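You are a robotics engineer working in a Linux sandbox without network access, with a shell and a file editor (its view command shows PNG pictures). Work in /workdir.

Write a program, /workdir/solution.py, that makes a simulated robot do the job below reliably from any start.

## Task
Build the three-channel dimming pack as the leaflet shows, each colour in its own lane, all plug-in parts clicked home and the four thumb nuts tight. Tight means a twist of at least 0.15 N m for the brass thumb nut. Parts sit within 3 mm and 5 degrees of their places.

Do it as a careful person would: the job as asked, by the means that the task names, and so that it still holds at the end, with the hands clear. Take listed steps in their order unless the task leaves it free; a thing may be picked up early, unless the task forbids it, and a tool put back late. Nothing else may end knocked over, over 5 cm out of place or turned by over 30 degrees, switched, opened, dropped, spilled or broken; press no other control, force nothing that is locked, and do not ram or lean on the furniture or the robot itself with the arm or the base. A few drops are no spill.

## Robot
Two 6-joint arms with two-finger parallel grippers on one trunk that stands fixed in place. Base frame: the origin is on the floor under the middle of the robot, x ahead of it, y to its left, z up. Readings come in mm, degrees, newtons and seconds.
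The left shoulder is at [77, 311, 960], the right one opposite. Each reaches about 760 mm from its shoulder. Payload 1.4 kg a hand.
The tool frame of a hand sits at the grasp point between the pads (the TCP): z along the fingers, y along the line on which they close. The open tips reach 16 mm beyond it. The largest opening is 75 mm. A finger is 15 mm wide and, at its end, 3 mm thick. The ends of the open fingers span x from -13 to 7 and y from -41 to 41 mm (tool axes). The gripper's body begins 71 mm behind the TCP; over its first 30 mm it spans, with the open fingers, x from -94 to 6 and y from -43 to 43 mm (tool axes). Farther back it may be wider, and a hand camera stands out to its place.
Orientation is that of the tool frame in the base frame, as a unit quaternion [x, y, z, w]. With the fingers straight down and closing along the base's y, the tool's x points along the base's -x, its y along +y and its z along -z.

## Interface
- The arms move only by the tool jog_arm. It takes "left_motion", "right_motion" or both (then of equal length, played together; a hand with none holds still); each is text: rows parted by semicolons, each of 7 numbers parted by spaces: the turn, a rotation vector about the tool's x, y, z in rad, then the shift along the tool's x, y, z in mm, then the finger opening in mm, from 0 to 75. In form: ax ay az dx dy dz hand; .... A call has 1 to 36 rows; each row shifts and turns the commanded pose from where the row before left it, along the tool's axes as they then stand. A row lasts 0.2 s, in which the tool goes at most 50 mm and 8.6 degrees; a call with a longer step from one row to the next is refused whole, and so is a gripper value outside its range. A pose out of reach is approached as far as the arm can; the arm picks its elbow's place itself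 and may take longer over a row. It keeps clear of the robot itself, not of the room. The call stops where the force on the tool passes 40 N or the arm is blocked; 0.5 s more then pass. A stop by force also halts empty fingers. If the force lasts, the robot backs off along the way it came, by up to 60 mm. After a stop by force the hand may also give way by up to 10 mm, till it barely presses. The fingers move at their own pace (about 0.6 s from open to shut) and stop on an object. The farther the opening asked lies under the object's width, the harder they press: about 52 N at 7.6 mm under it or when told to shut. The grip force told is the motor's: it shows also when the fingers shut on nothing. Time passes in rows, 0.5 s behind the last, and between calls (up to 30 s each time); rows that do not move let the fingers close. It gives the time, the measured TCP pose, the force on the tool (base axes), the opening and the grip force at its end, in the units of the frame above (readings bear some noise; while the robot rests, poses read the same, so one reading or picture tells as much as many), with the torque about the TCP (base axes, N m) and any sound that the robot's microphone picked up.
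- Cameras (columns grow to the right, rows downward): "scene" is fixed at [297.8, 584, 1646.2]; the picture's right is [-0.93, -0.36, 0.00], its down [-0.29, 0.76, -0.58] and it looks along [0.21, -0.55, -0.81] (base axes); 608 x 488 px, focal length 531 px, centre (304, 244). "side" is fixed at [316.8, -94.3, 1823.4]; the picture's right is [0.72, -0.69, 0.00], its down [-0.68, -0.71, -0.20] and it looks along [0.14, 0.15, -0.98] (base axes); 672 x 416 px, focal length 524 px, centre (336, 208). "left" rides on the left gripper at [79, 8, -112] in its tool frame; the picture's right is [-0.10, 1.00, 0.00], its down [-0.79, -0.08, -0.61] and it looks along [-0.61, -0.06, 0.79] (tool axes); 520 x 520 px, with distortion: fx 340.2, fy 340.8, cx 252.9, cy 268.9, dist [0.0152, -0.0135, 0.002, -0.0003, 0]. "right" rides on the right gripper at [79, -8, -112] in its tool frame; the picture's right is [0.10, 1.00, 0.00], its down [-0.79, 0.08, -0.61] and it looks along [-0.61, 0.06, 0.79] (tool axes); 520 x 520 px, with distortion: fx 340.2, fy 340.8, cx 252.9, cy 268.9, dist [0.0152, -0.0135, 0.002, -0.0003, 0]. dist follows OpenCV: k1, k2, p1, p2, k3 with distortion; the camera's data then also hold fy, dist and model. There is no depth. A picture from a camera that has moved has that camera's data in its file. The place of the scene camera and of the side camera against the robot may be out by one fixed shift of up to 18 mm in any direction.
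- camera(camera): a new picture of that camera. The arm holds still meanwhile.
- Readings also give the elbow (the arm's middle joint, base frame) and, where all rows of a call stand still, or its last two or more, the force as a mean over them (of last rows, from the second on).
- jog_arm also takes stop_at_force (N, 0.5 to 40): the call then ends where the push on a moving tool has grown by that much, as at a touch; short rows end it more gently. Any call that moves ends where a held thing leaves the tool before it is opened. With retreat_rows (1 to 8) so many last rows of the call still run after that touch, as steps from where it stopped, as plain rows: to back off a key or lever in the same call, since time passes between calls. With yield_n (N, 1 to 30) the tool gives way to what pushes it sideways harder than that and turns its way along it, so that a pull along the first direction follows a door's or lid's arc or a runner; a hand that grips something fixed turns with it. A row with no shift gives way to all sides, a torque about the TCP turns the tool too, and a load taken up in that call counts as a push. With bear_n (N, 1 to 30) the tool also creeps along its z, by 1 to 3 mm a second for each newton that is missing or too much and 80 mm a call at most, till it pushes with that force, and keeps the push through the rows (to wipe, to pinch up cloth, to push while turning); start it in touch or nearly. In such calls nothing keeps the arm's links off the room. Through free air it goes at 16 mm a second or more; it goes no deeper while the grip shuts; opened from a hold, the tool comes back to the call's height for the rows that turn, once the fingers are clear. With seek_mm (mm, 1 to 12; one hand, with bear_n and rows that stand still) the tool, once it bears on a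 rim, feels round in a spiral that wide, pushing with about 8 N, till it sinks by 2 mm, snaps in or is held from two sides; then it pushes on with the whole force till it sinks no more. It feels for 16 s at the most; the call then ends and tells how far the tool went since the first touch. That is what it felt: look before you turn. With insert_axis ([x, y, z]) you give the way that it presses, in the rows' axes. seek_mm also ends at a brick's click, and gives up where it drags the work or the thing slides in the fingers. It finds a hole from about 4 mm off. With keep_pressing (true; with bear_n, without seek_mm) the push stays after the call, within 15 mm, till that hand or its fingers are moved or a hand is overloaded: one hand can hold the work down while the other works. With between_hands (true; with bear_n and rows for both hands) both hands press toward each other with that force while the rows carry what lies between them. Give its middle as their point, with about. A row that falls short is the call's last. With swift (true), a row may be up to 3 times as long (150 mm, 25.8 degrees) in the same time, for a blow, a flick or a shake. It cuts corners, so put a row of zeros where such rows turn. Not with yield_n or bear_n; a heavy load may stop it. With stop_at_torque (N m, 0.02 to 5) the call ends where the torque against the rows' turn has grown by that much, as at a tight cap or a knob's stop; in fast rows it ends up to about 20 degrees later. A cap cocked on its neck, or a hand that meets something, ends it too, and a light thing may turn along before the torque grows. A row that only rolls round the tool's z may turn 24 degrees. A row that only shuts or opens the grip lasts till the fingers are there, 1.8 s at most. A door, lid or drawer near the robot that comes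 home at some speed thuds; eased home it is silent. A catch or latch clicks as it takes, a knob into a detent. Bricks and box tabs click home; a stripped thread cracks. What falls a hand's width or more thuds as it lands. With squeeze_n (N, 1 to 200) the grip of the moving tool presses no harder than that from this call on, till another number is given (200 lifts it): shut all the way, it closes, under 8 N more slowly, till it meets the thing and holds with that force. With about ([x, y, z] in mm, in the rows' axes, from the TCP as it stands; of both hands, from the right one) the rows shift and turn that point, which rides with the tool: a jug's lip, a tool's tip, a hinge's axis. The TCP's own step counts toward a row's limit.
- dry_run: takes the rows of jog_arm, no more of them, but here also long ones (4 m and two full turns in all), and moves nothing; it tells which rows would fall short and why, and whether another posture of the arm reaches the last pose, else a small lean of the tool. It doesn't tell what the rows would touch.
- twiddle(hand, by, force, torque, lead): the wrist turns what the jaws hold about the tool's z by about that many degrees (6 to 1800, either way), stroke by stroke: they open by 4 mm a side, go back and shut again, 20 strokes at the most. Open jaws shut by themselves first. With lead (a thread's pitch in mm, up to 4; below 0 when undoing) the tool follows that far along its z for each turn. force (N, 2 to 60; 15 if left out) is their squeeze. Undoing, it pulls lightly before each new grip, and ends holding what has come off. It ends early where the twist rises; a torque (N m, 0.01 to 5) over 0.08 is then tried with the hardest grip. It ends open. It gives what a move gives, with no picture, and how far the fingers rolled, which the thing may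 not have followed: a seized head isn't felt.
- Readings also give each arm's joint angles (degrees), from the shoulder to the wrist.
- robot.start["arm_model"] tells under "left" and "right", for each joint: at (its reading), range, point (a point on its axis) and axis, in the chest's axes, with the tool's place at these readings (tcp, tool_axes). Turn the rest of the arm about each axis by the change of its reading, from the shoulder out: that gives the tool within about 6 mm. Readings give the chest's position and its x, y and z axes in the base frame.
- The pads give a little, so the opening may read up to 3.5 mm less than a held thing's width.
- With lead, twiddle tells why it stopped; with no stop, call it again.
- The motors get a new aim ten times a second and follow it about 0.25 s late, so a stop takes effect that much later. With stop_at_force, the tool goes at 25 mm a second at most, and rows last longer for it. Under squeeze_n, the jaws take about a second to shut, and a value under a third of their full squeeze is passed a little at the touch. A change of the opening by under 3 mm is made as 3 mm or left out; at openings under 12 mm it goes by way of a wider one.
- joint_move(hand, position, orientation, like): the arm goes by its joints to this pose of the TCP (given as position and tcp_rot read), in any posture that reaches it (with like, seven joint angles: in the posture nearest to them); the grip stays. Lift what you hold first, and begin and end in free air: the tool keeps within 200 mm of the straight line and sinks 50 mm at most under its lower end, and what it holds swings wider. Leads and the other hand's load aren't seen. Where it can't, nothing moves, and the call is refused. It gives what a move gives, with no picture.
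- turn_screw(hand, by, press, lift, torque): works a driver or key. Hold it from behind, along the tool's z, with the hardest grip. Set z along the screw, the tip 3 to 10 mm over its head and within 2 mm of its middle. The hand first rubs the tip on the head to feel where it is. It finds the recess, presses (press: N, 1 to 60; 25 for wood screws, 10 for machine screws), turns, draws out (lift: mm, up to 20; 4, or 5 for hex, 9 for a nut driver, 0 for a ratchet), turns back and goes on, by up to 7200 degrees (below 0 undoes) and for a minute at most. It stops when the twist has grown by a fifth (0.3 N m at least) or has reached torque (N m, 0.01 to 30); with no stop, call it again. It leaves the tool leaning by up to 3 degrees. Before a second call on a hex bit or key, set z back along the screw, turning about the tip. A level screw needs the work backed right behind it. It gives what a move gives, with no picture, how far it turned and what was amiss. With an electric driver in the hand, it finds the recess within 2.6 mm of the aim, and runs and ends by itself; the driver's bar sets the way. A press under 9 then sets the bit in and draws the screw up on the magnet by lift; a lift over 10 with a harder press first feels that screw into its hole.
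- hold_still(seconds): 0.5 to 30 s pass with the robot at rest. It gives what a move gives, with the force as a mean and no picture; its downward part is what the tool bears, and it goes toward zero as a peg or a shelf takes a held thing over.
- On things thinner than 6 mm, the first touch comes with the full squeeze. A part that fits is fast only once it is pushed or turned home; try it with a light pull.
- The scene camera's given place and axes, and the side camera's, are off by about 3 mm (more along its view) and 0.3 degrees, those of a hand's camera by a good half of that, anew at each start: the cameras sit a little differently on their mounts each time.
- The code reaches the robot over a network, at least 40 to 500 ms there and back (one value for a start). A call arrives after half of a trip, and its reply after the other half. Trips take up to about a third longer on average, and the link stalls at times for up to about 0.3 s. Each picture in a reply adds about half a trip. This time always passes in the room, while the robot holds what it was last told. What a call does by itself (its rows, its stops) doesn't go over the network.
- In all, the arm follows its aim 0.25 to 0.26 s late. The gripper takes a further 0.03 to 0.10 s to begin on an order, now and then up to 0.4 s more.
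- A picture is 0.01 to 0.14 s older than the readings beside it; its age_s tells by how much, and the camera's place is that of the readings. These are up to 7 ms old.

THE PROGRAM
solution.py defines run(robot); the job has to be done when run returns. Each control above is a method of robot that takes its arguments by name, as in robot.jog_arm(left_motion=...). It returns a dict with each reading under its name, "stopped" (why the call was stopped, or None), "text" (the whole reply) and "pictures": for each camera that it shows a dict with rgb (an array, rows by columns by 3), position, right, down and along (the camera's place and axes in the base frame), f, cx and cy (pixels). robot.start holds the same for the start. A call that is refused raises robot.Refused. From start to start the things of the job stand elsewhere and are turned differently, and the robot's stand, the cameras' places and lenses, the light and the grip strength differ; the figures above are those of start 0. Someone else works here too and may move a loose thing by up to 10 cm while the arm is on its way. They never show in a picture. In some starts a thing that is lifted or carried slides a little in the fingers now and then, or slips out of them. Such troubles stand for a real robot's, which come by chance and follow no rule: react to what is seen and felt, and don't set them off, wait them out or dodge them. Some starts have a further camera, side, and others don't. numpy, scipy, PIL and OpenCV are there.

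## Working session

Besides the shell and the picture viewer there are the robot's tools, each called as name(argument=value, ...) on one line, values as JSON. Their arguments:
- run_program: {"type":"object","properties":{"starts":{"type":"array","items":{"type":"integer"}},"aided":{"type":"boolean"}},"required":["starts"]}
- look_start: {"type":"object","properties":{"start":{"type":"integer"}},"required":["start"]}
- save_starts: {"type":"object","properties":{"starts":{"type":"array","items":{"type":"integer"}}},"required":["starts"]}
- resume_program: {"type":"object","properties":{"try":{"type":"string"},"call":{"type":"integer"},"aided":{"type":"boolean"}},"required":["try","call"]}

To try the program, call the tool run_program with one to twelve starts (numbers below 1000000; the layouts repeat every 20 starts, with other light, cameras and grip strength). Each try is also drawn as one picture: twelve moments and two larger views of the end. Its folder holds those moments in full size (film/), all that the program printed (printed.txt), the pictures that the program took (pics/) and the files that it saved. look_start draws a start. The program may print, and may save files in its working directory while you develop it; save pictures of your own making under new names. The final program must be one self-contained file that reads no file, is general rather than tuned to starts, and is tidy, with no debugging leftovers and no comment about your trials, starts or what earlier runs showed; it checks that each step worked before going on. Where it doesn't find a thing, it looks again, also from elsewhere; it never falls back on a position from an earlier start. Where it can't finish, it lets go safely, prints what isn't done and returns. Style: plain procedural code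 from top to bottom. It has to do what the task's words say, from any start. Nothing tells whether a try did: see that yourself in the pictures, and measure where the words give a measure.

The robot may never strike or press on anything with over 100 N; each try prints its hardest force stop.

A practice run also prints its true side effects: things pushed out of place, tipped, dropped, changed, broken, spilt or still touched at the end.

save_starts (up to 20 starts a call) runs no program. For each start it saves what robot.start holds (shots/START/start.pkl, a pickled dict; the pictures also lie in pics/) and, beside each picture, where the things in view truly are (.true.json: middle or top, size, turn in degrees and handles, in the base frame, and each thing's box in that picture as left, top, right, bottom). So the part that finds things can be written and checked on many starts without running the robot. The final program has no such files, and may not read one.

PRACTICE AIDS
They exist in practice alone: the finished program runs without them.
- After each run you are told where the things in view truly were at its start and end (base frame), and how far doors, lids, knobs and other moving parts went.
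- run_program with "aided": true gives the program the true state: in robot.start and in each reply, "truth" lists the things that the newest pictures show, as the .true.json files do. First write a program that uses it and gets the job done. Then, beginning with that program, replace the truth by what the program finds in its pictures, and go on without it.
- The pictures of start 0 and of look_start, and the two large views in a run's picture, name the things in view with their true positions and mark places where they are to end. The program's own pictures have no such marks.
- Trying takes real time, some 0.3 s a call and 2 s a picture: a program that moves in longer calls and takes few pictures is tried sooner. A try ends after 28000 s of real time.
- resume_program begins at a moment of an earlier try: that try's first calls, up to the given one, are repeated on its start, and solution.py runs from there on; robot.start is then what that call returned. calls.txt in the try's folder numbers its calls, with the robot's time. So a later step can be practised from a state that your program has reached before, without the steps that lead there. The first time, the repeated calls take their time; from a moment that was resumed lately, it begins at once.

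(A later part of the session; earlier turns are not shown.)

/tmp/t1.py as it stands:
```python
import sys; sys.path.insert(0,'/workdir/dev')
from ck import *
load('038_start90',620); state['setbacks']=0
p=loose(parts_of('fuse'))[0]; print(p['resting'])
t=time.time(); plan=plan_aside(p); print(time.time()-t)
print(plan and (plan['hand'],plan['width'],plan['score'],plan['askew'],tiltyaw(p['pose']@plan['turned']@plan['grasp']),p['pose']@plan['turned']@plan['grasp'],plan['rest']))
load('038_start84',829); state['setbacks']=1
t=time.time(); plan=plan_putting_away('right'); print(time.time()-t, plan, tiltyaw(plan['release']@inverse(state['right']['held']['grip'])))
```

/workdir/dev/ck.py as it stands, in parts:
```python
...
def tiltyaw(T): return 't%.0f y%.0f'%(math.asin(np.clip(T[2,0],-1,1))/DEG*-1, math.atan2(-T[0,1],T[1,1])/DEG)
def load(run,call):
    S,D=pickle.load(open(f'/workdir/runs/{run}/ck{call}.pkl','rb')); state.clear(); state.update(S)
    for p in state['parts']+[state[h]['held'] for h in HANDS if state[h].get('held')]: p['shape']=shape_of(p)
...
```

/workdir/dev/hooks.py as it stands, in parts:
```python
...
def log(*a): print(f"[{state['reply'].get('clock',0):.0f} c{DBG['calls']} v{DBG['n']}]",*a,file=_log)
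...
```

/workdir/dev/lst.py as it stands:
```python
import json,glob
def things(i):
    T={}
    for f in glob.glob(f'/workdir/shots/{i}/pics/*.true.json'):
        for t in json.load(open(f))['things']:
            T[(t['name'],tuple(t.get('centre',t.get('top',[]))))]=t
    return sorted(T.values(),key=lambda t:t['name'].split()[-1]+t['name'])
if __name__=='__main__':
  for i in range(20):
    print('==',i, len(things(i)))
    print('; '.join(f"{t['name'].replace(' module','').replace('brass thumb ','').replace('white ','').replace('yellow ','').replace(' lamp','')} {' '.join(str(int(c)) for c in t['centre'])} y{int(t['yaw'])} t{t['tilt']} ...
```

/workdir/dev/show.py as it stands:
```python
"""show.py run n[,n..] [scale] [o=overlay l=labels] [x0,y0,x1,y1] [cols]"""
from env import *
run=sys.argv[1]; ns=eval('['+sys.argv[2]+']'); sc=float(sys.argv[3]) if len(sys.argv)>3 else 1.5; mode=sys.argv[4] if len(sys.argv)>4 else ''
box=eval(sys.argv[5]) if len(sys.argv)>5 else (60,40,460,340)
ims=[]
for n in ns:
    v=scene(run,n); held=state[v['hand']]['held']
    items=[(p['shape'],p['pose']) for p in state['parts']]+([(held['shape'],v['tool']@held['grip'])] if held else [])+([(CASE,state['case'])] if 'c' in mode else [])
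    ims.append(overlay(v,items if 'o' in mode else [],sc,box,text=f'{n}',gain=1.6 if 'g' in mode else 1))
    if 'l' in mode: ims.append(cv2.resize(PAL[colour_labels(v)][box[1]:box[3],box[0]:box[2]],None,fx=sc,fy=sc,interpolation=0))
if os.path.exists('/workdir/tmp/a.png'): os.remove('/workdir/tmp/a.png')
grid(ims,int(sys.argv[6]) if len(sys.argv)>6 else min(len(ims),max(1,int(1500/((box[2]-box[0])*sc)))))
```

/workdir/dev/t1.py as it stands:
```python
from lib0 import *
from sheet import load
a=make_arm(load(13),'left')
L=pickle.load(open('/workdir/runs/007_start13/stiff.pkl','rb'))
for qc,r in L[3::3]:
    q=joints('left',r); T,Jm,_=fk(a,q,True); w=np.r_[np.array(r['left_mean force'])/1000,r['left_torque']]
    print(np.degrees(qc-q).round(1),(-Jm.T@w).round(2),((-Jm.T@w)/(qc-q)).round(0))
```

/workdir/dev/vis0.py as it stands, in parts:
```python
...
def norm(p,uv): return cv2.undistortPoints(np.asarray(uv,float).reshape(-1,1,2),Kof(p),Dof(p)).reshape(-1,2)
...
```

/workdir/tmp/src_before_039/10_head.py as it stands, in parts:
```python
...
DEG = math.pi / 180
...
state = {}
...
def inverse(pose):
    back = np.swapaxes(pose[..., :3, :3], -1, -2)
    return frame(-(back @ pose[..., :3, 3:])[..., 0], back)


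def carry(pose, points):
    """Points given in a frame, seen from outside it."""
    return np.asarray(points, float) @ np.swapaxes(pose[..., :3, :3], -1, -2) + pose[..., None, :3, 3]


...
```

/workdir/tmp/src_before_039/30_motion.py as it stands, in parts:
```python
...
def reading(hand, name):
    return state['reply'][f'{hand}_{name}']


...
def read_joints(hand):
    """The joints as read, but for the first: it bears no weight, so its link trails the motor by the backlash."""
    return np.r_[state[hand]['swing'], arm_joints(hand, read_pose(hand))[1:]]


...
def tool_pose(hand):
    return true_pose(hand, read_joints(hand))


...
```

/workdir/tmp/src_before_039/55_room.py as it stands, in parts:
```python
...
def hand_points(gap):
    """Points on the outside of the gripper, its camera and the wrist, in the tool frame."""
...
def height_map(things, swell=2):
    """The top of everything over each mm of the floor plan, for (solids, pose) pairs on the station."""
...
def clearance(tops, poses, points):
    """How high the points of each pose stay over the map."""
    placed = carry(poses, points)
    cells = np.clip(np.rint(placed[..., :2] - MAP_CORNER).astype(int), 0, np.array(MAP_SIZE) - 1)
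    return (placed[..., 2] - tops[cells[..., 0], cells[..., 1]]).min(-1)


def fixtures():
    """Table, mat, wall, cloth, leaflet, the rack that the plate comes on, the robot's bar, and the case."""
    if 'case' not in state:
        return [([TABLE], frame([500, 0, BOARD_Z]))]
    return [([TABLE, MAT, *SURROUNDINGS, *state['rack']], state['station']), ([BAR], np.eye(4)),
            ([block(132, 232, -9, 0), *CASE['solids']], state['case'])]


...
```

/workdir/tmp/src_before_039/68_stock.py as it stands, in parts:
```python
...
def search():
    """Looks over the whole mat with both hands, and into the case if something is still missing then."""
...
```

View /workdir/tmp/a.png

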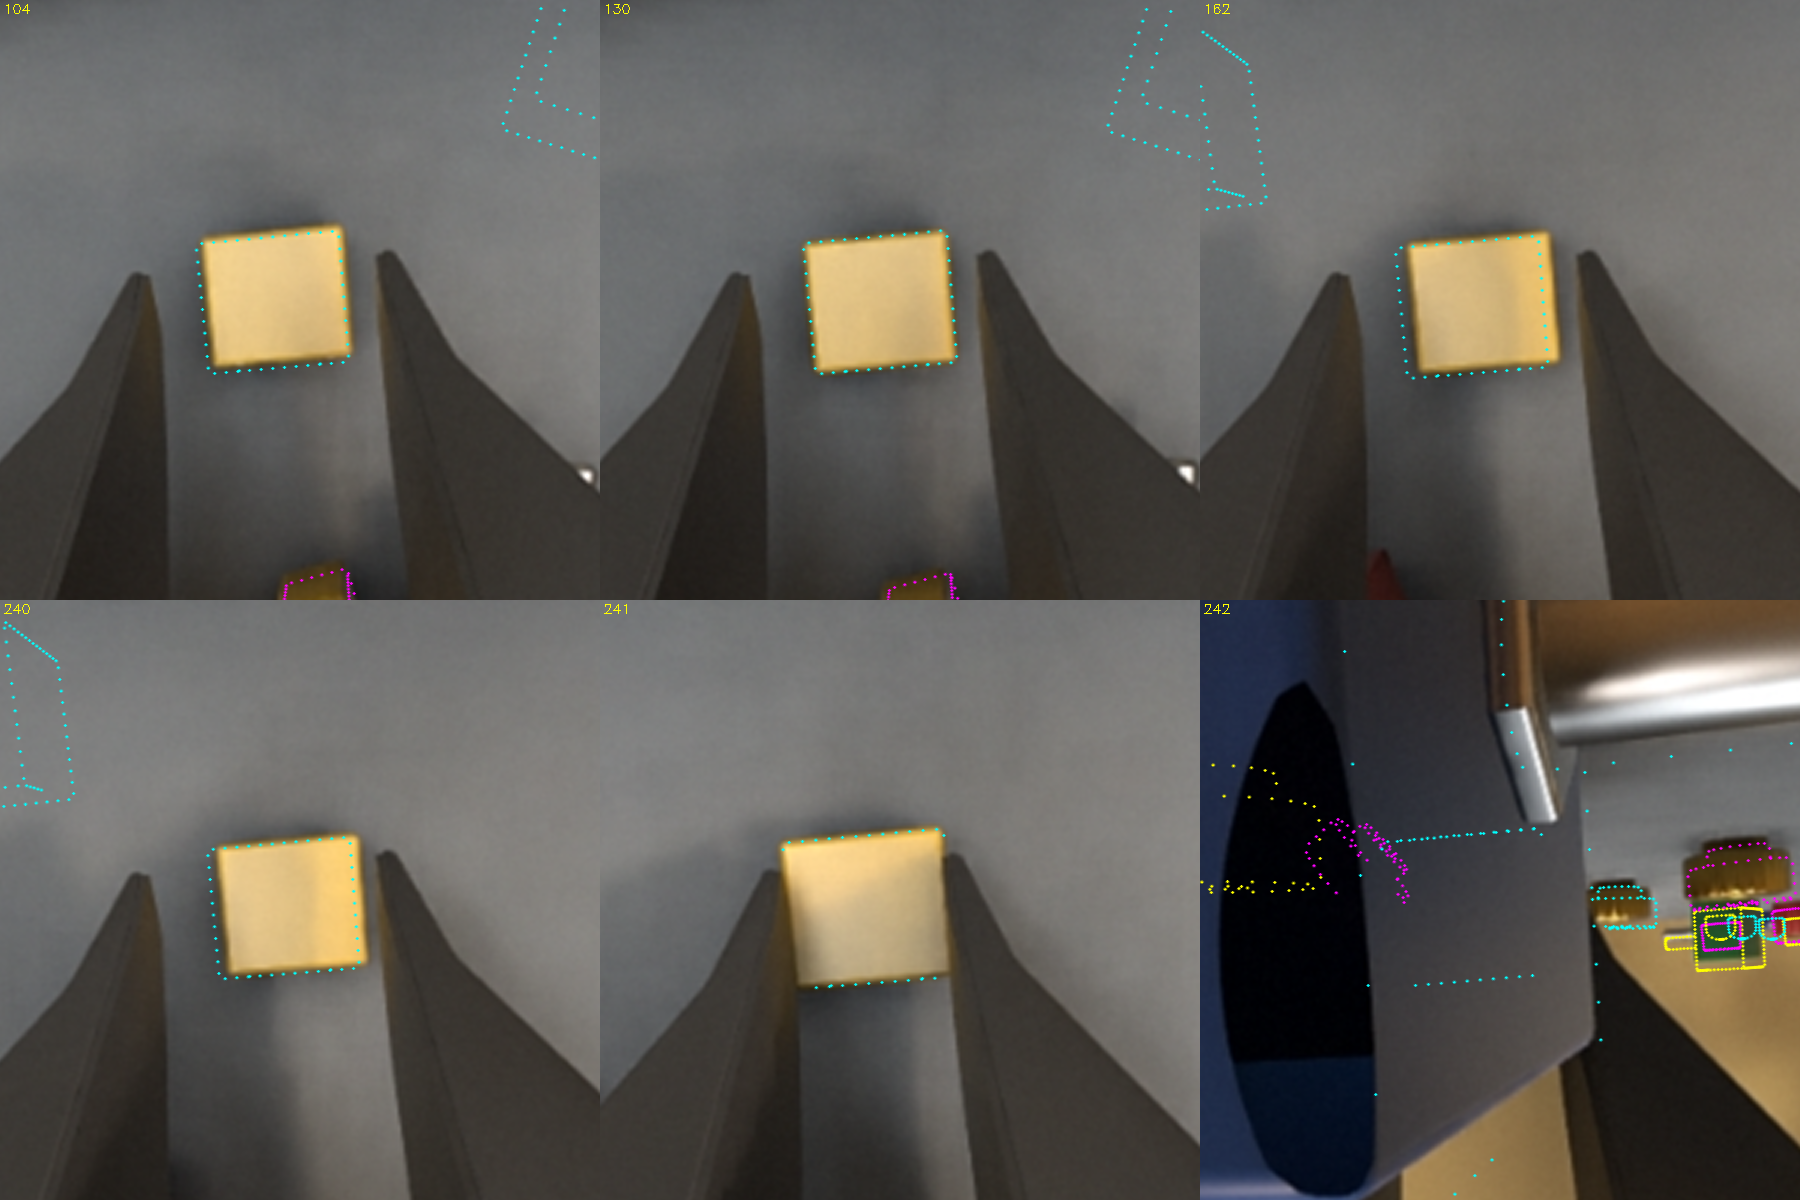

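```bash
cd /workdir; awk -F'[][ ]' '($2>604 && $2<630)||($2>735 && $2<760)||($2>920 && $2<940)||($2>1300 && $2<1330)' runs/039_start112/log.txt| cut -c1-260; ls runs/039_start112/film | head -20; cat dev/hooks.py | head -80
```

```text
[605 c347 v103]   examined yellow fuse [ 12.5 182.7  -3.8] tilt 90 score 0.97 lead 0.29 marks 0.93 sunk 0.61 3 views
[605 c347 v103] plan yellow fuse [ 12.5 182.7  -3.8] tilt 90 score 0.97 lead 0.29 marks 0.93 sunk 0.61 ('left', 24.0, '0.0', 't-30 y79', 't54 y-100', False)
[608 c348 v103]     anchor left [ 0.05 -0.23 -0.04  0.01 -0.03 -0.08]
[612 c351 v104]     refit fuse [0.05 0.05] match 1.00 n 48 col 0.00 [-0.72 -0.77 -4.54 -0.01  0.1   0.14]
[614 c352 v104]     creep [ 0.37 -0.77  0.1  -0.11 -0.09 -0.23]
[622 c358 v104]     creep [ -5.89   3.78 -10.5    0.26   0.27  -0.02]
[623 c359 v104]     shut 0.0 for 24.0 36.3
[623 c359 v104] TROUBLE the fingers missed the fuse
[623 c359 v104] CK 359 trouble
[740 c427 v130]     refit fuse [0.12 0.12] match 1.00 n 48 col 0.00 [ 0.27 -0.06 -4.83 -0.09  0.03  0.1 ]
[746 c431 v130]     creep [-0.75 -0.52  0.31 -0.04 -0.26 -0.18]
[756 c438 v130]     creep [-7.36  2.94 -9.75  0.22 -0.15  0.03]
[757 c439 v130]     shut 0.0 for 24.0 40.7
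[757 c439 v130] TROUBLE the fingers missed the fuse
[757 c439 v130] CK 439 trouble
[923 c536 v162]     refit fuse [0.44 0.44] match 1.00 n 48 col 0.00 [-1.85  0.57 -4.15 -0.01  0.02  0.25]
[925 c537 v162]     creep [ 0.74 -0.    0.7  -0.03 -0.17 -0.03]
[933 c543 v162]     creep [  0.67   6.07 -11.11  -0.28   0.21   0.29]
[934 c544 v162]     shut 0.0 for 24.0 40.4
[934 c544 v162] TROUBLE the fingers missed the fuse
[934 c544 v162] CK 544 trouble
[1301 c764 v239]   examined yellow fuse [-84.1 222.5  -3.6] tilt 90 score 0.97 lead 0.30 marks 0.93 sunk 0.04 3 views
[1301 c764 v239] plan yellow fuse [-84.1 222.5  -3.6] tilt 90 score 0.97 lead 0.30 marks 0.93 sunk 0.04 ('left', 24.0, '-0.8', 't-30 y57', 't54 y-100', False)
[1303 c765 v239]     anchor left [-0.01 -0.22 -0.19  0.29 -0.06 -0.06]
[1307 c768 v240]     refit fuse [0.35 0.11] match 1.00 n 48 col 0.00 [-1.34  0.47 -4.45 -0.04  0.13  0.03]
[1309 c769 v240]     creep [-0.09  0.09  1.48 -0.13 -0.1  -0.05]
[1318 c776 v240]     creep [ 0.54  0.69 -9.88 -0.04  0.28  0.23]
[1320 c777 v240]     shut 22.9 for 24.0 52.9
[1322 c779 v241]     refit fuse [0.52 0.52 0.44 0.44] match 0.96 n 25 col 0.00 [ 0.13 -0.48 -3.07 -1.72  1.14  0.08]
[1328 c781 v242]     refit fuse [-0.7  -0.73 -0.8  -0.8 ] match 0.04 n 26 col 0.00 [-0.01  0.08 -0.55 -0.21  0.05  0.01]
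00_0s.png
01_72s.png
02_160s.png
03_333s.png
04_634s.png
05_870s.png
06_1320s.png
07_1804s.png
08_2343s.png
09_2737s.png
10_3202s.png
11_3553s.png
import pickle, os, sys, time, traceback
np.set_printoptions(precision=2,suppress=True,linewidth=220)
U6=np.array([1,1,1,DEG,DEG,DEG])
START=int(os.getcwd().split('start')[-1].split('_')[0]) if 'start' in os.getcwd() else 0
DBG=dict(n=0,tag='',calls=0)
class Counting:
    def __init__(s,robot): s.r=robot; s.start=robot.start; s.Refused=robot.Refused
    def __getattr__(s,name):
        f=getattr(s.r,name)
        def g(*a,**k):
            DBG['calls']+=1; r=f(*a,**k)
            if name!='camera':
                t=r['text']; snd=[l for l in t.split('\n') if any(w in l.lower() for w in ('sound','heard','click','thud','crack','microphone'))]
                snd+=[l[:200] for l in t.split('\n') if 'out of reach' in l]
                if snd or r['stopped']: log('  !!',name,r['stopped'],snd)
            return r
        return g
def look(camera):
    r=state['robot'].camera(camera=camera); state['sounds']+=r['text'].partition('heard:')[2]; p=r['pictures'][camera]; v=make_view(p,camera if camera in HANDS else None); DBG['n']+=1; v['n']=DBG['n']
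    q=dict(p); q['rgb']=cv2.imencode('.png',p['rgb'])[1]
    slim=lambda x:x and {k:w for k,w in x.items() if k!='shape'}
    extra=dict(parts=[slim(x) for x in state['parts']],held=slim(state[camera].get('held')),grey=state[camera].get('grey'),doubt=state.get('doubt'),numbers=state['numbers']) if v['hand'] else None
    pickle.dump(dict(p=q,hand=v['hand'],gap=v.get('gap'),joints=v.get('joints'),tag=DBG['tag'],extra=extra,terms=state[camera]['terms'] if v['hand'] else None,mount=state[camera]['mount'] if v['hand'] else None,case=state.get('case'),clock=state['reply']['clock']),open(f"v{DBG['n']:04d}.pkl",'wb'))
    return v
def shape_of(part): return PLATE if part['kind']=='plate' else KINDS[part['kind']]['shape']
def checkpoint(name=''):
    S={k:v for k,v in state.items() if k!='robot' and not isinstance(k,tuple)}; S['reply']={k:v for k,v in state['reply'].items() if k!='pictures'}
    pickle.dump((S,dict(DBG)),open(f"ck{DBG['calls']}.pkl",'wb')); log('CK',DBG['calls'],name)
def resume(robot):
    """True if the try is a resumed one; the state is then loaded."""
    if robot.start.get('clock',1)==0: return False
    run,call=open('/workdir/tmp/resume.txt').read().split()
    S,D=pickle.load(open(f'/workdir/runs/{run}/ck{call}.pkl','rb')); state.clear(); state.update(S); DBG.update(D); state['robot']=robot
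    for p in state['parts']+[state[h]['held'] for h in HANDS if state[h].get('held')]: p['shape']=shape_of(p)
    return True
_log=open('log.txt','a',buffering=1)
def log(*a): print(f"[{state['reply'].get('clock',0):.0f} c{DBG['calls']} v{DBG['n']}]",*a,file=_log)
def tiltyaw(T): return 't%.0f y%.0f'%(math.asin(np.clip(T[2,0],-1,1))/DEG*-1, math.atan2(-T[0,1],T[1,1])/DEG)
def brief(p): return f"{p['colour']} {p['kind']} {carry(inverse(state['case']),[p['pose'][:3,3]])[0].round(1)} tilt {math.acos(np.clip(p['pose'][2,2],-1,1))/DEG:.0f}"+''.join(f' {k} {p[k]:.2f}' for k in ('score','lead','marks','sunk') if k in p)
_resume=resume
def resume(robot):
    ok=_resume(robot)
    if ok: state.setdefault('station',state['case']); state.setdefault('sounds','')
    return ok
```

View /workdir/runs/039_start112/film/06_1320s.png

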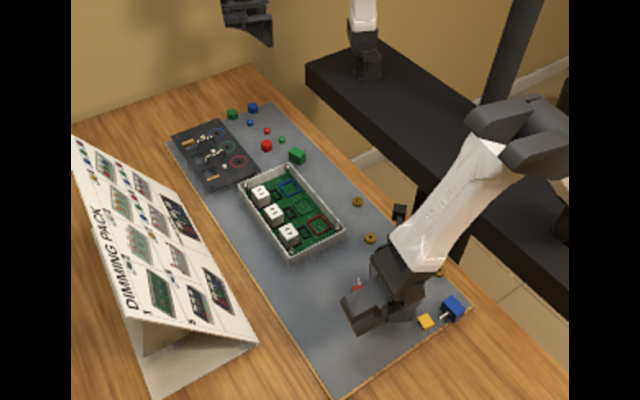

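```bash
cd /workdir; cat dev/env.py dev/ck.py; grep -h "plan .*'t-[23][0-9] " runs/03[5-9]_start*/log.txt | cut -c1-200 | head -40
```

```text
import sys,glob,pickle,time,os
sys.path.insert(0,'/workdir/dev')
for _f in sorted(glob.glob('/workdir/src/[0-9]*.py')): exec(compile(open(_f).read(),_f,'exec'))
np.set_printoptions(precision=2,suppress=True,linewidth=200)
MOUNT = {'left': frame([79.05, 7.48, -112.22], rotation([-.49662, -.54671, 1.60173])),
         'right': frame([78.84, -7.73, -112.17], rotation([-.53429, -.48357, 1.4158]))}
def fresh():
    for h in HANDS: state[h]=dict(terms=USUAL_TERMS.copy(),droop=np.zeros(6),gap=75.,mount=MOUNT[h],sightings=[],tips=[],grey=np.array([125.,122,115]))
    state.update(parts=[],numbers=np.r_[USUAL_TERMS,USUAL_TERMS,np.zeros(3)])
fresh()
exec(open('/workdir/dev/draw.py').read())
from lst import things
U6=np.array([1,1,1,DEG,DEG,DEG])
DATA={0:'010_start0',**{i:f'011_start{i}' for i in (1,2,5,6,8,9,14,16,19)}}
def load_state(run,name='state.pkl'):
    state.update(pickle.load(open(f'/workdir/runs/{run}/{name}','rb')))
def meta(run):
    f=f'/workdir/runs/{run}/meta.pkl'
    if not os.path.exists(f):
        M={}; sw={}
        for g in sorted(glob.glob(f'/workdir/runs/{run}/v*.pkl')):
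            d=pickle.load(open(g,'rb')); h=d['hand']; J=d.get('joints')
            if h and J is None:
                J=arm_joints(h,picture_pose(d['p'])@inverse(d['mount'])); J[0]=sw[h]=np.clip(sw.get(h,J[0]),J[0]-BACKLASH,J[0]+BACKLASH)
            M[int(g[-8:-4])]=(d['tag'],J)
        pickle.dump(M,open(f,'wb'))
    return pickle.load(open(f,'rb'))
def load_view(run,n,own=False):
    d=pickle.load(open(f'/workdir/runs/{run}/v{n:04d}.pkl','rb')); p=d['p']; p['rgb']=cv2.imdecode(p['rgb'],1); h=d['hand']
    v=make_view(p,None)
    if h:
        state[h]['mount']=d['mount']
        if own: state[h]['terms']=d['terms']; state['case']=d['case']
        v.update(hand=h,gap=d['gap'],joints=d['joints'] if 'joints' in d else meta(run)[n][1]); place_view(v)
    v.update(rgb=p['rgb'],tag=d['tag'],n=n,case=d['case'],extra=d.get('extra')); return v
def tags(run): return {n:m[0] for n,m in meta(run).items()}
def views(run,tag): return [load_view(run,n) for n,t in tags(run).items() if t==tag]
def set_grey(run):
    for h in HANDS:
        V=[v for v in views(run,'cal') if v['hand']==h]; P=carry(state['case'],np.c_[np.full(20,-95.),np.linspace(-110,110,20),np.full(20,-10.)])
        state[h]['grey']=np.median(np.vstack([sample(v['image'],project(v,P[in_sight(v,P)])) for v in V if in_sight(v,P).any()]),0)
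def recal(run):
    f=f'/workdir/runs/{run}/state3.pkl'
    if os.path.exists(f): state.update(pickle.load(open(f,'rb'))); return
    old=pickle.load(open(f'/workdir/runs/{run}/state2.pkl' if os.path.exists(f'/workdir/runs/{run}/state2.pkl') else f'/workdir/runs/{run}/state.pkl','rb')); fresh(); S={h:[] for h in HANDS}
    for h in HANDS: state[h]['terms']=np.r_[old[h]['terms'],0,0,0]
    for v in views(run,'cal'):
        if not v['hand']: continue
        r=fit_edges([v],CASE,old['case'],spread(4,1),(),(12,5,3),30)
        if r['match']>.55 and r['count']>300:
            c=np.linalg.inv(r['information']+np.linalg.inv(spread(30,10)))+play_spread(v,r['pose'][:3,3])
            S[v['hand']].append((v['joints'],inverse(v['camera'])@r['pose'],np.linalg.inv(np.linalg.cholesky(c))))
    for h in HANDS: state[h]['sightings']=S[h]
    state['numbers'][42:44]=old['case'][:2,3]
    for k in range(4): recalibrate()
    set_grey(run); pickle.dump({k:v for k,v in state.items() if k not in('robot','reply') and not isinstance(k,tuple)},open(f,'wb'))
def shape_of(part): return PLATE if part['kind']=='plate' else KINDS[part['kind']]['shape']
def scene(run,n):
    """loads a view with the state of that moment"""
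    if '_' not in str(run): run=os.path.basename(glob.glob(f'/workdir/runs/{int(run):03d}_*')[0])
    v=load_view(run,n,True); e=v['extra']; h=v['hand']
    state['parts']=[dict(p,shape=shape_of(p)) for p in e['parts']]; state[h]['held']=e['held'] and dict(e['held'],shape=shape_of(e['held']))
    if e['grey'] is not None: state[h]['grey']=e['grey']
    state['doubt']=e['doubt']; state['numbers']=e['numbers']
    return v
PAL=np.array([[0,0,0],[0,0,255],[0,255,0],[255,0,0],[0,255,255],[255,255,255],[0,0,0],[0,0,0],[0,0,0],[80,80,80]],np.uint8)
"""Loads the program with a checkpoint's state."""
import sys,pickle,os,re,time,glob
sys.path.insert(0,'/workdir/dev'); import build
exec(compile(re.sub(r'(?m)^ *#D .*\n','',build.source()),'solution','exec'))
np.set_printoptions(precision=2,suppress=True,linewidth=200)
U6=np.array([1,1,1,DEG,DEG,DEG])
def shape_of(part): return PLATE if part['kind']=='plate' else KINDS[part['kind']]['shape']
def tiltyaw(T): return 't%.0f y%.0f'%(math.asin(np.clip(T[2,0],-1,1))/DEG*-1, math.atan2(-T[0,1],T[1,1])/DEG)
def load(run,call):
    S,D=pickle.load(open(f'/workdir/runs/{run}/ck{call}.pkl','rb')); state.clear(); state.update(S)
    for p in state['parts']+[state[h]['held'] for h in HANDS if state[h].get('held')]: p['shape']=shape_of(p)
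def loadview(run,n):
    """A saved view, with the state of that moment."""
    d=pickle.load(open(f'/workdir/runs/{run}/v{n:04d}.pkl','rb')); p=dict(d['p']); p['rgb']=cv2.imdecode(p['rgb'],1); h=d['hand']; x=d['extra']
    state.setdefault(h,{}).update(terms=d['terms'],mount=d['mount'],grey=x['grey'],held=x['held'] and dict(x['held'],shape=shape_of(x['held'])))
    state.update(case=d['case'],parts=[dict(q,shape=shape_of(q)) for q in x['parts']],numbers=x['numbers'])
    v=make_view(p); v.update(hand=h,joints=d['joints'],gap=d['gap']); place_view(v); return v
[582 c320 v106] plan yellow fuse [ 40.9 151.5  -3.6] tilt 91 score 0.73 lead 0.10 marks 0.88 sunk 0.28 ('left', 24.0, '-0.5', 't51 y-50', 't-31 y60', False)
[686 c382 v124] plan yellow fuse [-85.5 314.6  -3.4] tilt 89 score 0.78 lead 0.17 marks 0.00 sunk 0.04 ('left', 24.0, '0.3', 't-29 y30', 't54 y-100', False)
[1026 c574 v183] plan red dimmer [ 84.6 156.2   5.1] tilt 90 score 0.77 lead 0.30 marks 0.87 sunk 0.55 ('left', 36.0, '2.5', 't54 y-100', 't-33 y80', False)
[1123 c627 v198] plan green dimmer [-11.1 187.    5. ] tilt 90 score 0.60 lead 0.23 marks 0.00 sunk 0.69 ('left', 36.0, '1.3', 't-22 y16', 't56 y20', False)
[826 c458 v130] plan yellow fuse [ 56.9 294.1  -4.1] tilt 90 score 0.87 lead 0.24 marks 0.61 sunk 1.06 ('left', 24.0, '0.0', 't-30 y59', 't54 y-80', False)
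[1076 c597 v164] plan yellow fuse [107.6 294.2  -4.5] tilt 90 score 1.00 lead 0.31 marks 0.93 sunk 1.80 ('left', 24.0, '0.1', 't-34 y78', 't53 y-80', False)
[1179 c654 v179] plan red dimmer [ 63.1 190.3   5. ] tilt 90 score 0.81 lead 0.15 marks 0.90 sunk 0.84 ('right', 36.0, '2.4', 't50 y-17', 't-34 y-80', False)
[1440 c800 v228] plan blue dimmer [ -4.7 382.9   0.7] tilt 95 score 0.49 lead 0.30 marks 0.00 sunk 1.21 ('left', 36.0, '0.2', 't-25 y12', 't56 y-60', False)
[1552 c866 v254] plan blue dimmer [-11.9 391.   -3.6] tilt 90 score 0.56 lead 0.29 marks 0.00 sunk 2.38 ('left', 30.0, '0.3', 't-22 y3', 't56 y30', False)
[555 c394 v119] plan yellow fuse [-15.6 273.6  -3.6] tilt 90 score 0.96 lead 0.29 marks 0.87 sunk -0.05 ('left', 24.0, '0.1', 't-30 y80', 't54 y-0', False)
[664 c474 v141] plan yellow fuse [ 40.3 324.6  -3.6] tilt 90 score 0.95 lead 0.29 marks 0.93 sunk 0.08 ('left', 24.0, '-0.5', 't-30 y-100', 't54 y-0', False)
[757 c537 v160] plan yellow fuse [ -4.7 334.1  -3.8] tilt 90 score 0.87 lead 0.25 marks 0.88 sunk 0.29 ('left', 24.0, '-2.1', 't54 y-13', 't-30 y100', False)
[964 c684 v203] plan blue dimmer [ 92.7 319.2   5.5] tilt 90 score 0.96 lead 0.35 marks 0.87 sunk -0.29 ('left', 36.0, '1.6', 't-30 y-100', 't54 y-40', False)
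[1653 c1029 v270] plan yellow nut [ 24.  390.1  -9.1] tilt 90 score 0.62 lead 0.37 marks 0.92 sunk 0.98 ('left', 24.0, '2.1', 't-30 y89', 't54 y-0', False)
[544 c323 v109] plan yellow fuse [ 45.4 150.   -3.6] tilt 91 score 0.76 lead 0.08 marks 0.74 sunk 0.09 ('left', 24.0, '-0.6', 't51 y-49', 't-31 y60', False)
[637 c383 v125] plan yellow fuse [-80.7 313.9  -3.1] tilt 89 score 0.83 lead 0.18 marks 0.00 sunk -0.55 ('left', 24.0, '0.3', 't-29 y30', 't54 y-100', False)
[759 c460 v147] plan red dimmer [ 90.4 152.7   5.2] tilt 90 score 0.86 lead 0.34 marks 0.87 sunk 0.44 ('left', 36.0, '2.2', 't54 y-100', 't-33 y80', False)
[860 c521 v163] plan green dimmer [ -6.5 185.8   5.3] tilt 90 score 0.67 lead 0.25 marks 0.00 sunk 0.11 ('left', 36.0, '0.9', 't-22 y16', 't56 y20', False)
[1043 c639 v206] plan blue dimmer [-171.2  320.6    2.4] tilt 126 score 0.65 lead 0.33 marks 0.00 sunk -0.65 ('left', 36.0, '1.9', 't2 y-39', 't-31 y80', False)
[1146 c703 v232] plan blue dimmer [-179.9  313.9   -1.8] tilt 89 score 0.68 lead 0.35 marks 0.59 sunk -1.57 ('left', 30.0, '1.6', 't-33 y74', 't53 y-110', False)
[1806 c1030 v320] plan yellow nut [-184.3  223.9  -14.4] tilt 179 score 0.85 lead 0.05 marks 0.98 sunk -2.91 ('left', 24.0, '-0.1', 't-23 y4', 't54 y-80', False)
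[1843 c1054 v326] plan yellow nut [-123.2  234.     2.3] tilt 90 score 0.42 lead 0.35 marks 0.90 sunk 0.22 ('right', 24.0, '2.7', 't54 y100', 't-30 y100', False)
[1959 c1126 v352] plan yellow nut [-124.3  232.8    2.8] tilt 90 score 0.45 lead 0.46 marks 0.90 sunk -0.99 ('right', 24.0, '2.6', 't54 y101', 't-30 y100', False)
[2076 c1198 v378] plan yellow nut [-122.3  232.6    2.5] tilt 90 score 0.44 lead 0.33 marks 0.90 sunk -0.22 ('right', 24.0, '2.8', 't46 y100', 't-32 y100', False)
[2318 c1310 v400] plan yellow nut [ 33.5 395.   -8.4] tilt 90 score 0.58 lead 0.37 marks 0.92 sunk -0.46 ('left', 24.0, '2.0', 't-30 y87', 't54 y-100', False)
[2755 c1541 v460] plan green knob [ -14.5 -196.9   -0. ] tilt 1 score 0.74 lead 0.45 marks 0.00 sunk -0.32 ('right', 26.0, '1.5', 't-23 y-89', 't-24 y155', True)
[2820 c1576 v470] plan blue knob [ -93.5 -316.4   -0.1] tilt 1 score 0.76 lead 0.41 marks 0.00 sunk -0.18 ('right', 26.0, '1.5', 't-23 y-116', 't-24 y131', True)
[482 c339 v110] plan yellow fuse [-54.1 266.4  -3.9] tilt 90 score 0.89 lead 0.18 marks 0.93 sunk 0.90 ('left', 24.0, '-0.0', 't-30 y99', 't54 y-100', False)
[597 c420 v133] plan yellow fuse [ 50.  294.5  -4.6] tilt 90 score 0.78 lead 0.16 marks 0.08 sunk 2.32 ('left', 24.0, '-0.0', 't-30 y62', 't54 y-100', False)
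[684 c481 v149] plan yellow fuse [-164.4  310.3   -4.4] tilt 89 score 0.60 lead 0.13 marks 0.00 sunk -9.55 ('left', 24.0, '-1.8', 't-21 y-92', 't56 y-100', False)
[881 c622 v186] plan blue dimmer [  8.2 391.4  -1.1] tilt 122 score 0.60 lead 0.31 marks 0.00 sunk 0.90 ('left', 36.0, '2.6', 't-26 y112', 't6 y-100', False)
[914 c645 v192] plan blue dimmer [ 49.8 322.4   4.9] tilt 90 score 0.86 lead 0.37 marks 0.85 sunk 0.87 ('right', 36.0, '2.0', 't54 y79', 't-33 y160', False)
[2055 c1255 v332] plan red knob [ -49.8 -306.8   -0.1] tilt 2 score 0.69 lead 0.43 marks 0.00 sunk -0.06 ('right', 26.0, '1.5', 't-22 y-113', 't-24 y121', True)
[622 c354 v123] plan yellow fuse [ 48.8 179.9  -3.2] tilt 90 score 0.85 lead 0.22 marks 0.51 sunk -0.71 ('left', 24.0, '-0.4', 't-30 y60', 't54 y-0', False)
[710 c408 v139] plan yellow fuse [ -7.3 226.1  -3. ] tilt 91 score 0.83 lead 0.14 marks 0.93 sunk -0.66 ('left', 24.0, '-1.6', 't47 y30', 't-32 y80', False)
[868 c496 v164] plan yellow fuse [-127.5  323.9   -3.5] tilt 90 score 0.70 lead 0.18 marks 0.36 sunk -0.26 ('left', 24.0, '0.2', 't-30 y-80', 't54 y-80', False)
[1078 c619 v200] plan blue dimmer [-14.4 366.1   6.2] tilt 90 score 0.51 lead 0.29 marks 0.00 sunk -1.63 ('left', 36.0, '1.9', 't-30 y-15', 't54 y-100', False)
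[1416 c784 v239] plan yellow nut [-181.   107.    -9.4] tilt 23 score 0.61 lead 0.23 marks 0.95 sunk -0.49 ('left', 24.0, '3.1', 't-10 y13', 't-29 y60', False)
[431 c300 v108] plan white outlet [ 70.8 323.2   6.5] tilt 90 score 0.75 lead 0.10 marks 0.93 sunk 2.25 ('left', 28.0, '2.5', 't50 y70', 't-37 y-150', False)
[555 c389 v130] plan yellow fuse [ 47.  183.7  -4.3] tilt 90 score 0.88 lead 0.26 marks 0.78 sunk 1.54 ('left', 24.0, '0.0', 't-30 y60', 't54 y40', False)
```

```bash
cd /workdir; cat > dev/st_pick.py <<'E'
import glob,re,numpy as np,sys
rows=[]
for f in sorted(glob.glob('/workdir/runs/03[7-9]_start*/log.txt')+glob.glob('/workdir/runs/04*_start*/log.txt')):
    L=open(f).read().split('\n'); plan=None
    for l in L:
        m=re.search(r"plan (\w+) (\w+) .*tilt (\d+).*\('(\w+)', ([\d.]+), '[-\d.]+', 't(-?\d+) y(-?\d+)'",l)
        if m: plan=m.groups(); ref=None; cr=None; continue
        if 'aside' in l: plan=None
        if not plan: continue
        v=re.findall(r'\[([-\d. e]+)\]\s*$',l)
        if 'refit' in l and ref is None and v: ref=[float(x) for x in v[0].split()]
        elif 'creep' in l and v: cr=[float(x) for x in v[0].split()]
        elif 'shut' in l and ref and cr:
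            rows.append((int(plan[5]),int(plan[6]),plan[1],plan[2],plan[3],ref[2],cr[2],np.hypot(*cr[:2]),float(l.split('shut')[1].split()[0]),f.split('/')[3],l.split()[0])); plan=None
for r in sorted(rows):
    if r[0]<-17 or r[6]<-4: print('t%d y%d %s tilt %s %s refit dz %.1f creep dz %.1f xy %.1f shut %.1f %s %s'%r)
E
python3 dev/st_pick.py
```

```text
t-34 y37 dimmer tilt 90 left refit dz -2.0 creep dz 0.2 xy 0.1 shut 35.1 038_start95 [963
t-34 y73 dimmer tilt 90 left refit dz -6.4 creep dz -0.8 xy 1.1 shut 35.0 039_start113 [876
t-34 y79 fuse tilt 90 left refit dz -3.7 creep dz 0.2 xy 1.8 shut 23.0 038_start83 [1270
t-34 y80 fuse tilt 90 left refit dz -4.5 creep dz 0.0 xy 0.8 shut 23.2 038_start86 [845
t-34 y80 fuse tilt 90 left refit dz -4.5 creep dz 0.3 xy 0.4 shut 23.2 039_start102 [728
t-34 y80 fuse tilt 90 left refit dz -3.4 creep dz 0.1 xy 0.3 shut 23.1 039_start105 [802
t-34 y100 dimmer tilt 90 left refit dz -6.0 creep dz -2.2 xy 1.0 shut 35.0 039_start100 [1048
t-34 y100 fuse tilt 90 left refit dz -4.0 creep dz -0.0 xy 0.2 shut 23.1 038_start91 [797
t-34 y101 fuse tilt 90 left refit dz -4.1 creep dz 0.4 xy 0.6 shut 23.2 039_start110 [963
t-33 y73 dimmer tilt 89 left refit dz -3.4 creep dz 0.5 xy 0.4 shut 35.2 038_start98 [1430
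t-31 y-91 outlet tilt 91 left refit dz -0.0 creep dz 1.6 xy 0.3 shut 27.4 039_start109 [424
t-30 y-138 fuse tilt 90 left refit dz -0.9 creep dz -0.0 xy 0.8 shut 23.1 038_start90 [854
t-30 y-120 dimmer tilt 90 left refit dz -2.9 creep dz -16.5 xy 2.7 shut 35.2 038_start84 [730
t-30 y-119 dimmer tilt 90 left refit dz -1.7 creep dz -0.0 xy 0.7 shut 35.1 039_start110 [1199
t-30 y-105 fuse tilt 90 left refit dz -1.9 creep dz 0.7 xy 0.4 shut 23.1 038_start86 [1004
t-30 y-101 nut tilt 90 left refit dz 1.2 creep dz 0.7 xy 0.1 shut 22.8 037_start72 [621
t-30 y-100 fuse tilt 90 left refit dz -1.6 creep dz -0.0 xy 0.4 shut 23.1 039_start113 [475
t-30 y-100 fuse tilt 90 left refit dz -1.1 creep dz 0.4 xy 0.3 shut 23.1 038_start94 [763
t-30 y-100 fuse tilt 90 left refit dz -0.9 creep dz -0.7 xy 0.3 shut 23.0 039_start100 [700
t-30 y-99 fuse tilt 90 left refit dz -2.1 creep dz -1.5 xy 0.5 shut 23.1 038_start91 [647
t-30 y-98 fuse tilt 90 left refit dz -0.9 creep dz 0.3 xy 0.5 shut 23.2 038_start98 [1048
t-30 y-87 dimmer tilt 90 left refit dz -1.9 creep dz -0.5 xy 0.2 shut 35.2 038_start84 [646
t-30 y-87 dimmer tilt 90 left refit dz -1.9 creep dz -0.1 xy 0.2 shut 35.0 039_start101 [902
t-30 y-80 dimmer tilt 90 left refit dz -1.0 creep dz 0.8 xy 0.7 shut 35.0 039_start105 [1210
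t-30 y-80 fuse tilt 90 left refit dz -1.1 creep dz -0.5 xy 1.0 shut 23.1 039_start107 [759
t-30 y-50 fuse tilt 90 left refit dz -1.4 creep dz 0.1 xy 0.6 shut 23.1 039_start113 [570
t-30 y-47 fuse tilt 90 left refit dz -1.5 creep dz 0.0 xy 0.8 shut 23.1 038_start95 [746
t-30 y-9 fuse tilt 90 left refit dz -1.5 creep dz 0.6 xy 0.5 shut 22.9 039_start112 [1548
t-30 y0 dimmer tilt 90 left refit dz -1.8 creep dz -0.4 xy 0.4 shut 35.0 039_start112 [2031
t-30 y26 dimmer tilt 90 left refit dz -3.0 creep dz 0.1 xy 0.5 shut 35.1 039_start119 [1006
t-30 y40 fuse tilt 90 left refit dz -3.4 creep dz -1.2 xy 0.4 shut 23.2 039_start110 [818
t-30 y40 nut tilt 90 left refit dz -0.2 creep dz 0.4 xy 0.9 shut 22.3 039_start109 [1649
t-30 y56 fuse tilt 90 left refit dz -4.8 creep dz -11.9 xy 6.7 shut 0.0 039_start112 [1062
t-30 y56 fuse tilt 90 left refit dz -4.5 creep dz -10.9 xy 3.9 shut 0.0 039_start112 [1192
t-30 y56 fuse tilt 90 left refit dz -4.2 creep dz -11.1 xy 6.1 shut 0.0 039_start112 [934
t-30 y57 fuse tilt 90 left refit dz -4.5 creep dz -9.9 xy 0.9 shut 22.9 039_start112 [1320
t-30 y60 dimmer tilt 90 left refit dz -4.3 creep dz -0.2 xy 1.1 shut 35.1 038_start86 [1153
t-30 y60 fuse tilt 90 left refit dz -4.8 creep dz -0.7 xy 0.2 shut 23.2 039_start102 [608
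t-30 y60 fuse tilt 90 left refit dz -3.8 creep dz -0.9 xy 0.8 shut 23.1 039_start107 [527
t-30 y68 fuse tilt 90 left refit dz -4.0 creep dz -0.2 xy 1.0 shut 23.1 039_start113 [379
t-30 y69 fuse tilt 90 left refit dz -4.5 creep dz 0.2 xy 0.7 shut 11.0 038_start88 [905
t-30 y70 fuse tilt 90 left refit dz -4.6 creep dz -0.3 xy 0.5 shut 23.1 039_start109 [772
t-30 y73 dimmer tilt 90 left refit dz -3.6 creep dz -0.5 xy 0.0 shut 35.3 038_start91 [895
t-30 y79 fuse tilt 90 left refit dz -4.8 creep dz -9.8 xy 7.9 shut 0.0 039_start112 [757
t-30 y79 fuse tilt 90 left refit dz -4.5 creep dz -10.5 xy 7.0 shut 0.0 039_start112 [623
t-30 y80 fuse tilt 90 left refit dz -5.0 creep dz -0.2 xy 0.4 shut 23.1 039_start109 [658
t-30 y80 fuse tilt 90 left refit dz -4.0 creep dz -0.5 xy 0.4 shut 23.1 038_start95 [605
t-30 y80 fuse tilt 90 left refit dz -3.1 creep dz 0.2 xy 0.7 shut 23.0 038_start97 [492
t-30 y80 fuse tilt 90 left refit dz -3.1 creep dz 0.0 xy 0.2 shut 23.0 038_start97 [644
t-30 y81 fuse tilt 90 left refit dz -3.9 creep dz -0.6 xy 1.3 shut 23.1 039_start119 [412
t-30 y81 fuse tilt 90 left refit dz -3.2 creep dz -0.7 xy 0.4 shut 23.0 039_start100 [585
t-30 y82 fuse tilt 90 left refit dz -4.0 creep dz 0.2 xy 0.8 shut 23.2 038_start88 [629
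t-30 y82 fuse tilt 90 left refit dz -3.4 creep dz 0.2 xy 0.4 shut 23.1 039_start105 [649
t-30 y88 nut tilt 90 left refit dz 0.0 creep dz 0.9 xy 0.1 shut 22.2 039_start101 [1716
t-30 y89 nut tilt 90 left refit dz -0.6 creep dz 0.4 xy 0.4 shut 22.2 039_start100 [1926
t-30 y89 nut tilt 90 left refit dz -0.4 creep dz 0.0 xy 0.7 shut 22.3 038_start94 [1781
t-30 y99 dimmer tilt 90 left refit dz -2.6 creep dz 0.5 xy 0.4 shut 35.2 038_start98 [1335
t-30 y100 dimmer tilt 90 right refit dz -4.9 creep dz -2.5 xy 0.5 shut 35.3 039_start112 [1927
t-30 y100 fuse tilt 90 right refit dz -1.5 creep dz -1.0 xy 1.0 shut 23.1 039_start119 [633
t-30 y170 nut tilt 3 right refit dz -2.3 creep dz -2.8 xy 1.4 shut 22.6 039_start100 [1400
t-30 y175 dimmer tilt 90 right refit dz -0.7 creep dz -0.2 xy 0.7 shut 35.0 039_start119 [821
t-29 y-80 fuse tilt 89 right refit dz -1.9 creep dz -0.3 xy 0.5 shut 23.1 038_start90 [647
t-29 y30 fuse tilt 89 left refit dz -2.5 creep dz 0.1 xy 0.5 shut 23.2 039_start101 [562
t-29 y63 dimmer tilt 89 left refit dz -2.8 creep dz -0.1 xy 0.1 shut 35.1 038_start97 [847
t-26 y-137 fuse tilt 90 left refit dz -0.7 creep dz 0.7 xy 0.3 shut 23.2 039_start110 [653
t-26 y-116 dimmer tilt 90 left refit dz -1.0 creep dz 0.6 xy 0.5 shut 35.0 039_start112 [1759
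t-26 y-21 dimmer tilt 90 left refit dz -0.6 creep dz 0.5 xy 0.4 shut 34.9 038_start86 [1295
t-26 y-15 dimmer tilt 90 left refit dz -1.9 creep dz 1.5 xy 1.9 shut 35.1 039_start107 [944
t-26 y19 dimmer tilt 90 left refit dz -3.9 creep dz -0.4 xy 1.6 shut 35.0 038_start94 [1086
t-24 y2 nut tilt 180 left refit dz 4.2 creep dz 0.7 xy 0.2 shut 22.6 039_start101 [1452
t-24 y12 dimmer tilt 95 left refit dz -4.8 creep dz -1.0 xy 2.2 shut 30.8 039_start102 [973
t-24 y35 fuse tilt 88 left refit dz -1.8 creep dz 0.7 xy 0.3 shut 23.0 038_start97 [740
t-23 y-111 knob tilt 1 right refit dz -2.6 creep dz 0.2 xy 0.6 shut 26.0 038_start94 [2177
t-23 y-39 dimmer tilt 91 left refit dz -0.3 creep dz 0.2 xy 0.4 shut 35.0 038_start88 [1282
t-23 y-10 nut tilt 54 right refit dz 1.6 creep dz -0.9 xy 1.1 shut 22.8 037_start72 [568
t-23 y-9 nut tilt 53 right refit dz 2.1 creep dz 0.1 xy 0.9 shut 22.6 039_start112 [2636
t-22 y-116 knob tilt 2 right refit dz 0.1 creep dz -0.3 xy 0.4 shut 26.4 039_start102 [2276
t-22 y-93 fuse tilt 90 left refit dz 0.6 creep dz 0.3 xy 0.6 shut 23.1 039_start105 [927
t-22 y4 dimmer tilt 90 left refit dz -3.0 creep dz -0.1 xy 0.6 shut 29.2 039_start102 [1070
t-22 y12 nut tilt 90 left refit dz 0.2 creep dz -0.8 xy 0.9 shut 22.0 038_start84 [1221
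t-22 y16 dimmer tilt 90 left refit dz -5.1 creep dz -1.0 xy 0.4 shut 35.0 039_start101 [773
t-21 y49 fuse tilt 89 left refit dz -3.9 creep dz -0.2 xy 1.2 shut 23.0 038_start98 [1163
t-20 y-6 nut tilt 52 left refit dz -1.7 creep dz 0.0 xy 0.4 shut 22.4 039_start109 [1615
t-20 y34 nut tilt 11 left refit dz -4.5 creep dz -0.1 xy 1.7 shut 23.1 039_start107 [1744
t-4 y-21 nut tilt 0 right refit dz 2.2 creep dz -5.9 xy 0.8 shut 22.4 039_start101 [1231
t-4 y4 nut tilt 1 right refit dz 2.8 creep dz -6.0 xy 0.7 shut 22.4 038_start84 [1160
t-4 y11 nut tilt 0 right refit dz 0.0 creep dz -4.5 xy 0.1 shut 22.7 038_start88 [1770
t0 y-14 nut tilt 0 left refit dz -4.0 creep dz -5.3 xy 1.8 shut 22.4 037_start66 [541
t0 y17 nut tilt 0 left refit dz -3.5 creep dz -7.9 xy 0.7 shut 22.6 038_start86 [1847
t4 y-60 outlet tilt 0 right refit dz -0.2 creep dz -4.5 xy 1.5 shut 33.2 038_start90 [545
t9 y-15 nut tilt 38 right refit dz 1.8 creep dz -8.0 xy 0.7 shut 22.0 039_start102 [1396
t16 y149 nut tilt 0 right refit dz -1.1 creep dz -8.5 xy 0.6 shut 0.0 038_start88 [1648
t16 y151 nut tilt 0 right refit dz -1.0 creep dz -7.9 xy 0.7 shut 22.0 037_start68 [427
```

```bash
cd /workdir/dev; python3 show.py 039_start112 104,162,241 1.3 og "0,0,520,520" 3; cat > /tmp/t.py <<'E'
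from ck import *
for c in (359,544):
    load('039_start112',c)
    T=tool_pose('left'); print(tiltyaw(T),T[:3,3], read_joints('left')/DEG, state['left']['droop']/DEG, (state['left']['aim']-read_joints('left'))/DEG, reading('left','wrist_force'),reading('left','torque'))
    P=hand_points(33.)
    print('floor',clearance(height_map(fixtures()),T,P))
    for p in state['parts']:
        cl=clearance(height_map([(p['shape']['solids'],p['pose'])]),T,P)
        loc=carry(inverse(T),[p['pose'][:3,3]])[0]
        if np.linalg.norm(loc)<160: print(p['colour'],p['kind'],loc,round(float(cl),1),p['pose'][2,2].round(2))
E
cp /tmp/t.py t1.py; python3 t1.py
```

```text
t-30 y79 [431.85  95.85 775.25] [-12.    46.71   8.8  -59.09 -32.6   89.29] [-0.19  2.    0.51 -0.11  2.   -0.41] [-0.49  2.57  1.27  0.07  4.61 -0.31] [-0.4, 1.0, 8.2] [-0.02, 0.17, 0.05]
floor 8.354542380708608
red dimmer [23.76 63.84 24.98] 159.9 0.0
yellow fuse [-58.33   7.24 -18.64] -3.8 1.0
yellow nut [ 44.43 111.72  44.96] 159.9 1.0
white outlet [102.04 -43.37  57.88] 159.9 1.0
t-28 y56 [341.28 133.92 775.93] [-11.05  40.77  19.85 -51.94 -28.29  62.  ] [-0.03  2.    0.33 -1.97  2.    0.57] [-0.05  2.63  1.14 -3.15  5.01  0.9 ] [-0.4, 2.1, 11.3] [0.13, -0.32, -0.01]
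floor 9.11653008121209
red dimmer [ 26.82 -50.68  26.47] 160.6 0.0
blue dimmer [-76.12 121.5  -31.26] 160.6 0.0
yellow fuse [-69.91 -65.81 -21.05] 160.6 1.0
yellow fuse [-98.62  72.2  -33.27] 160.6 0.01
yellow nut [ 63.06 -17.7   53.29] 160.6 1.0
yellow nut [ -5.53 111.1   14.6 ] 160.6 1.0
yellow nut [79.73 68.21 70.05] 160.6 0.6
```

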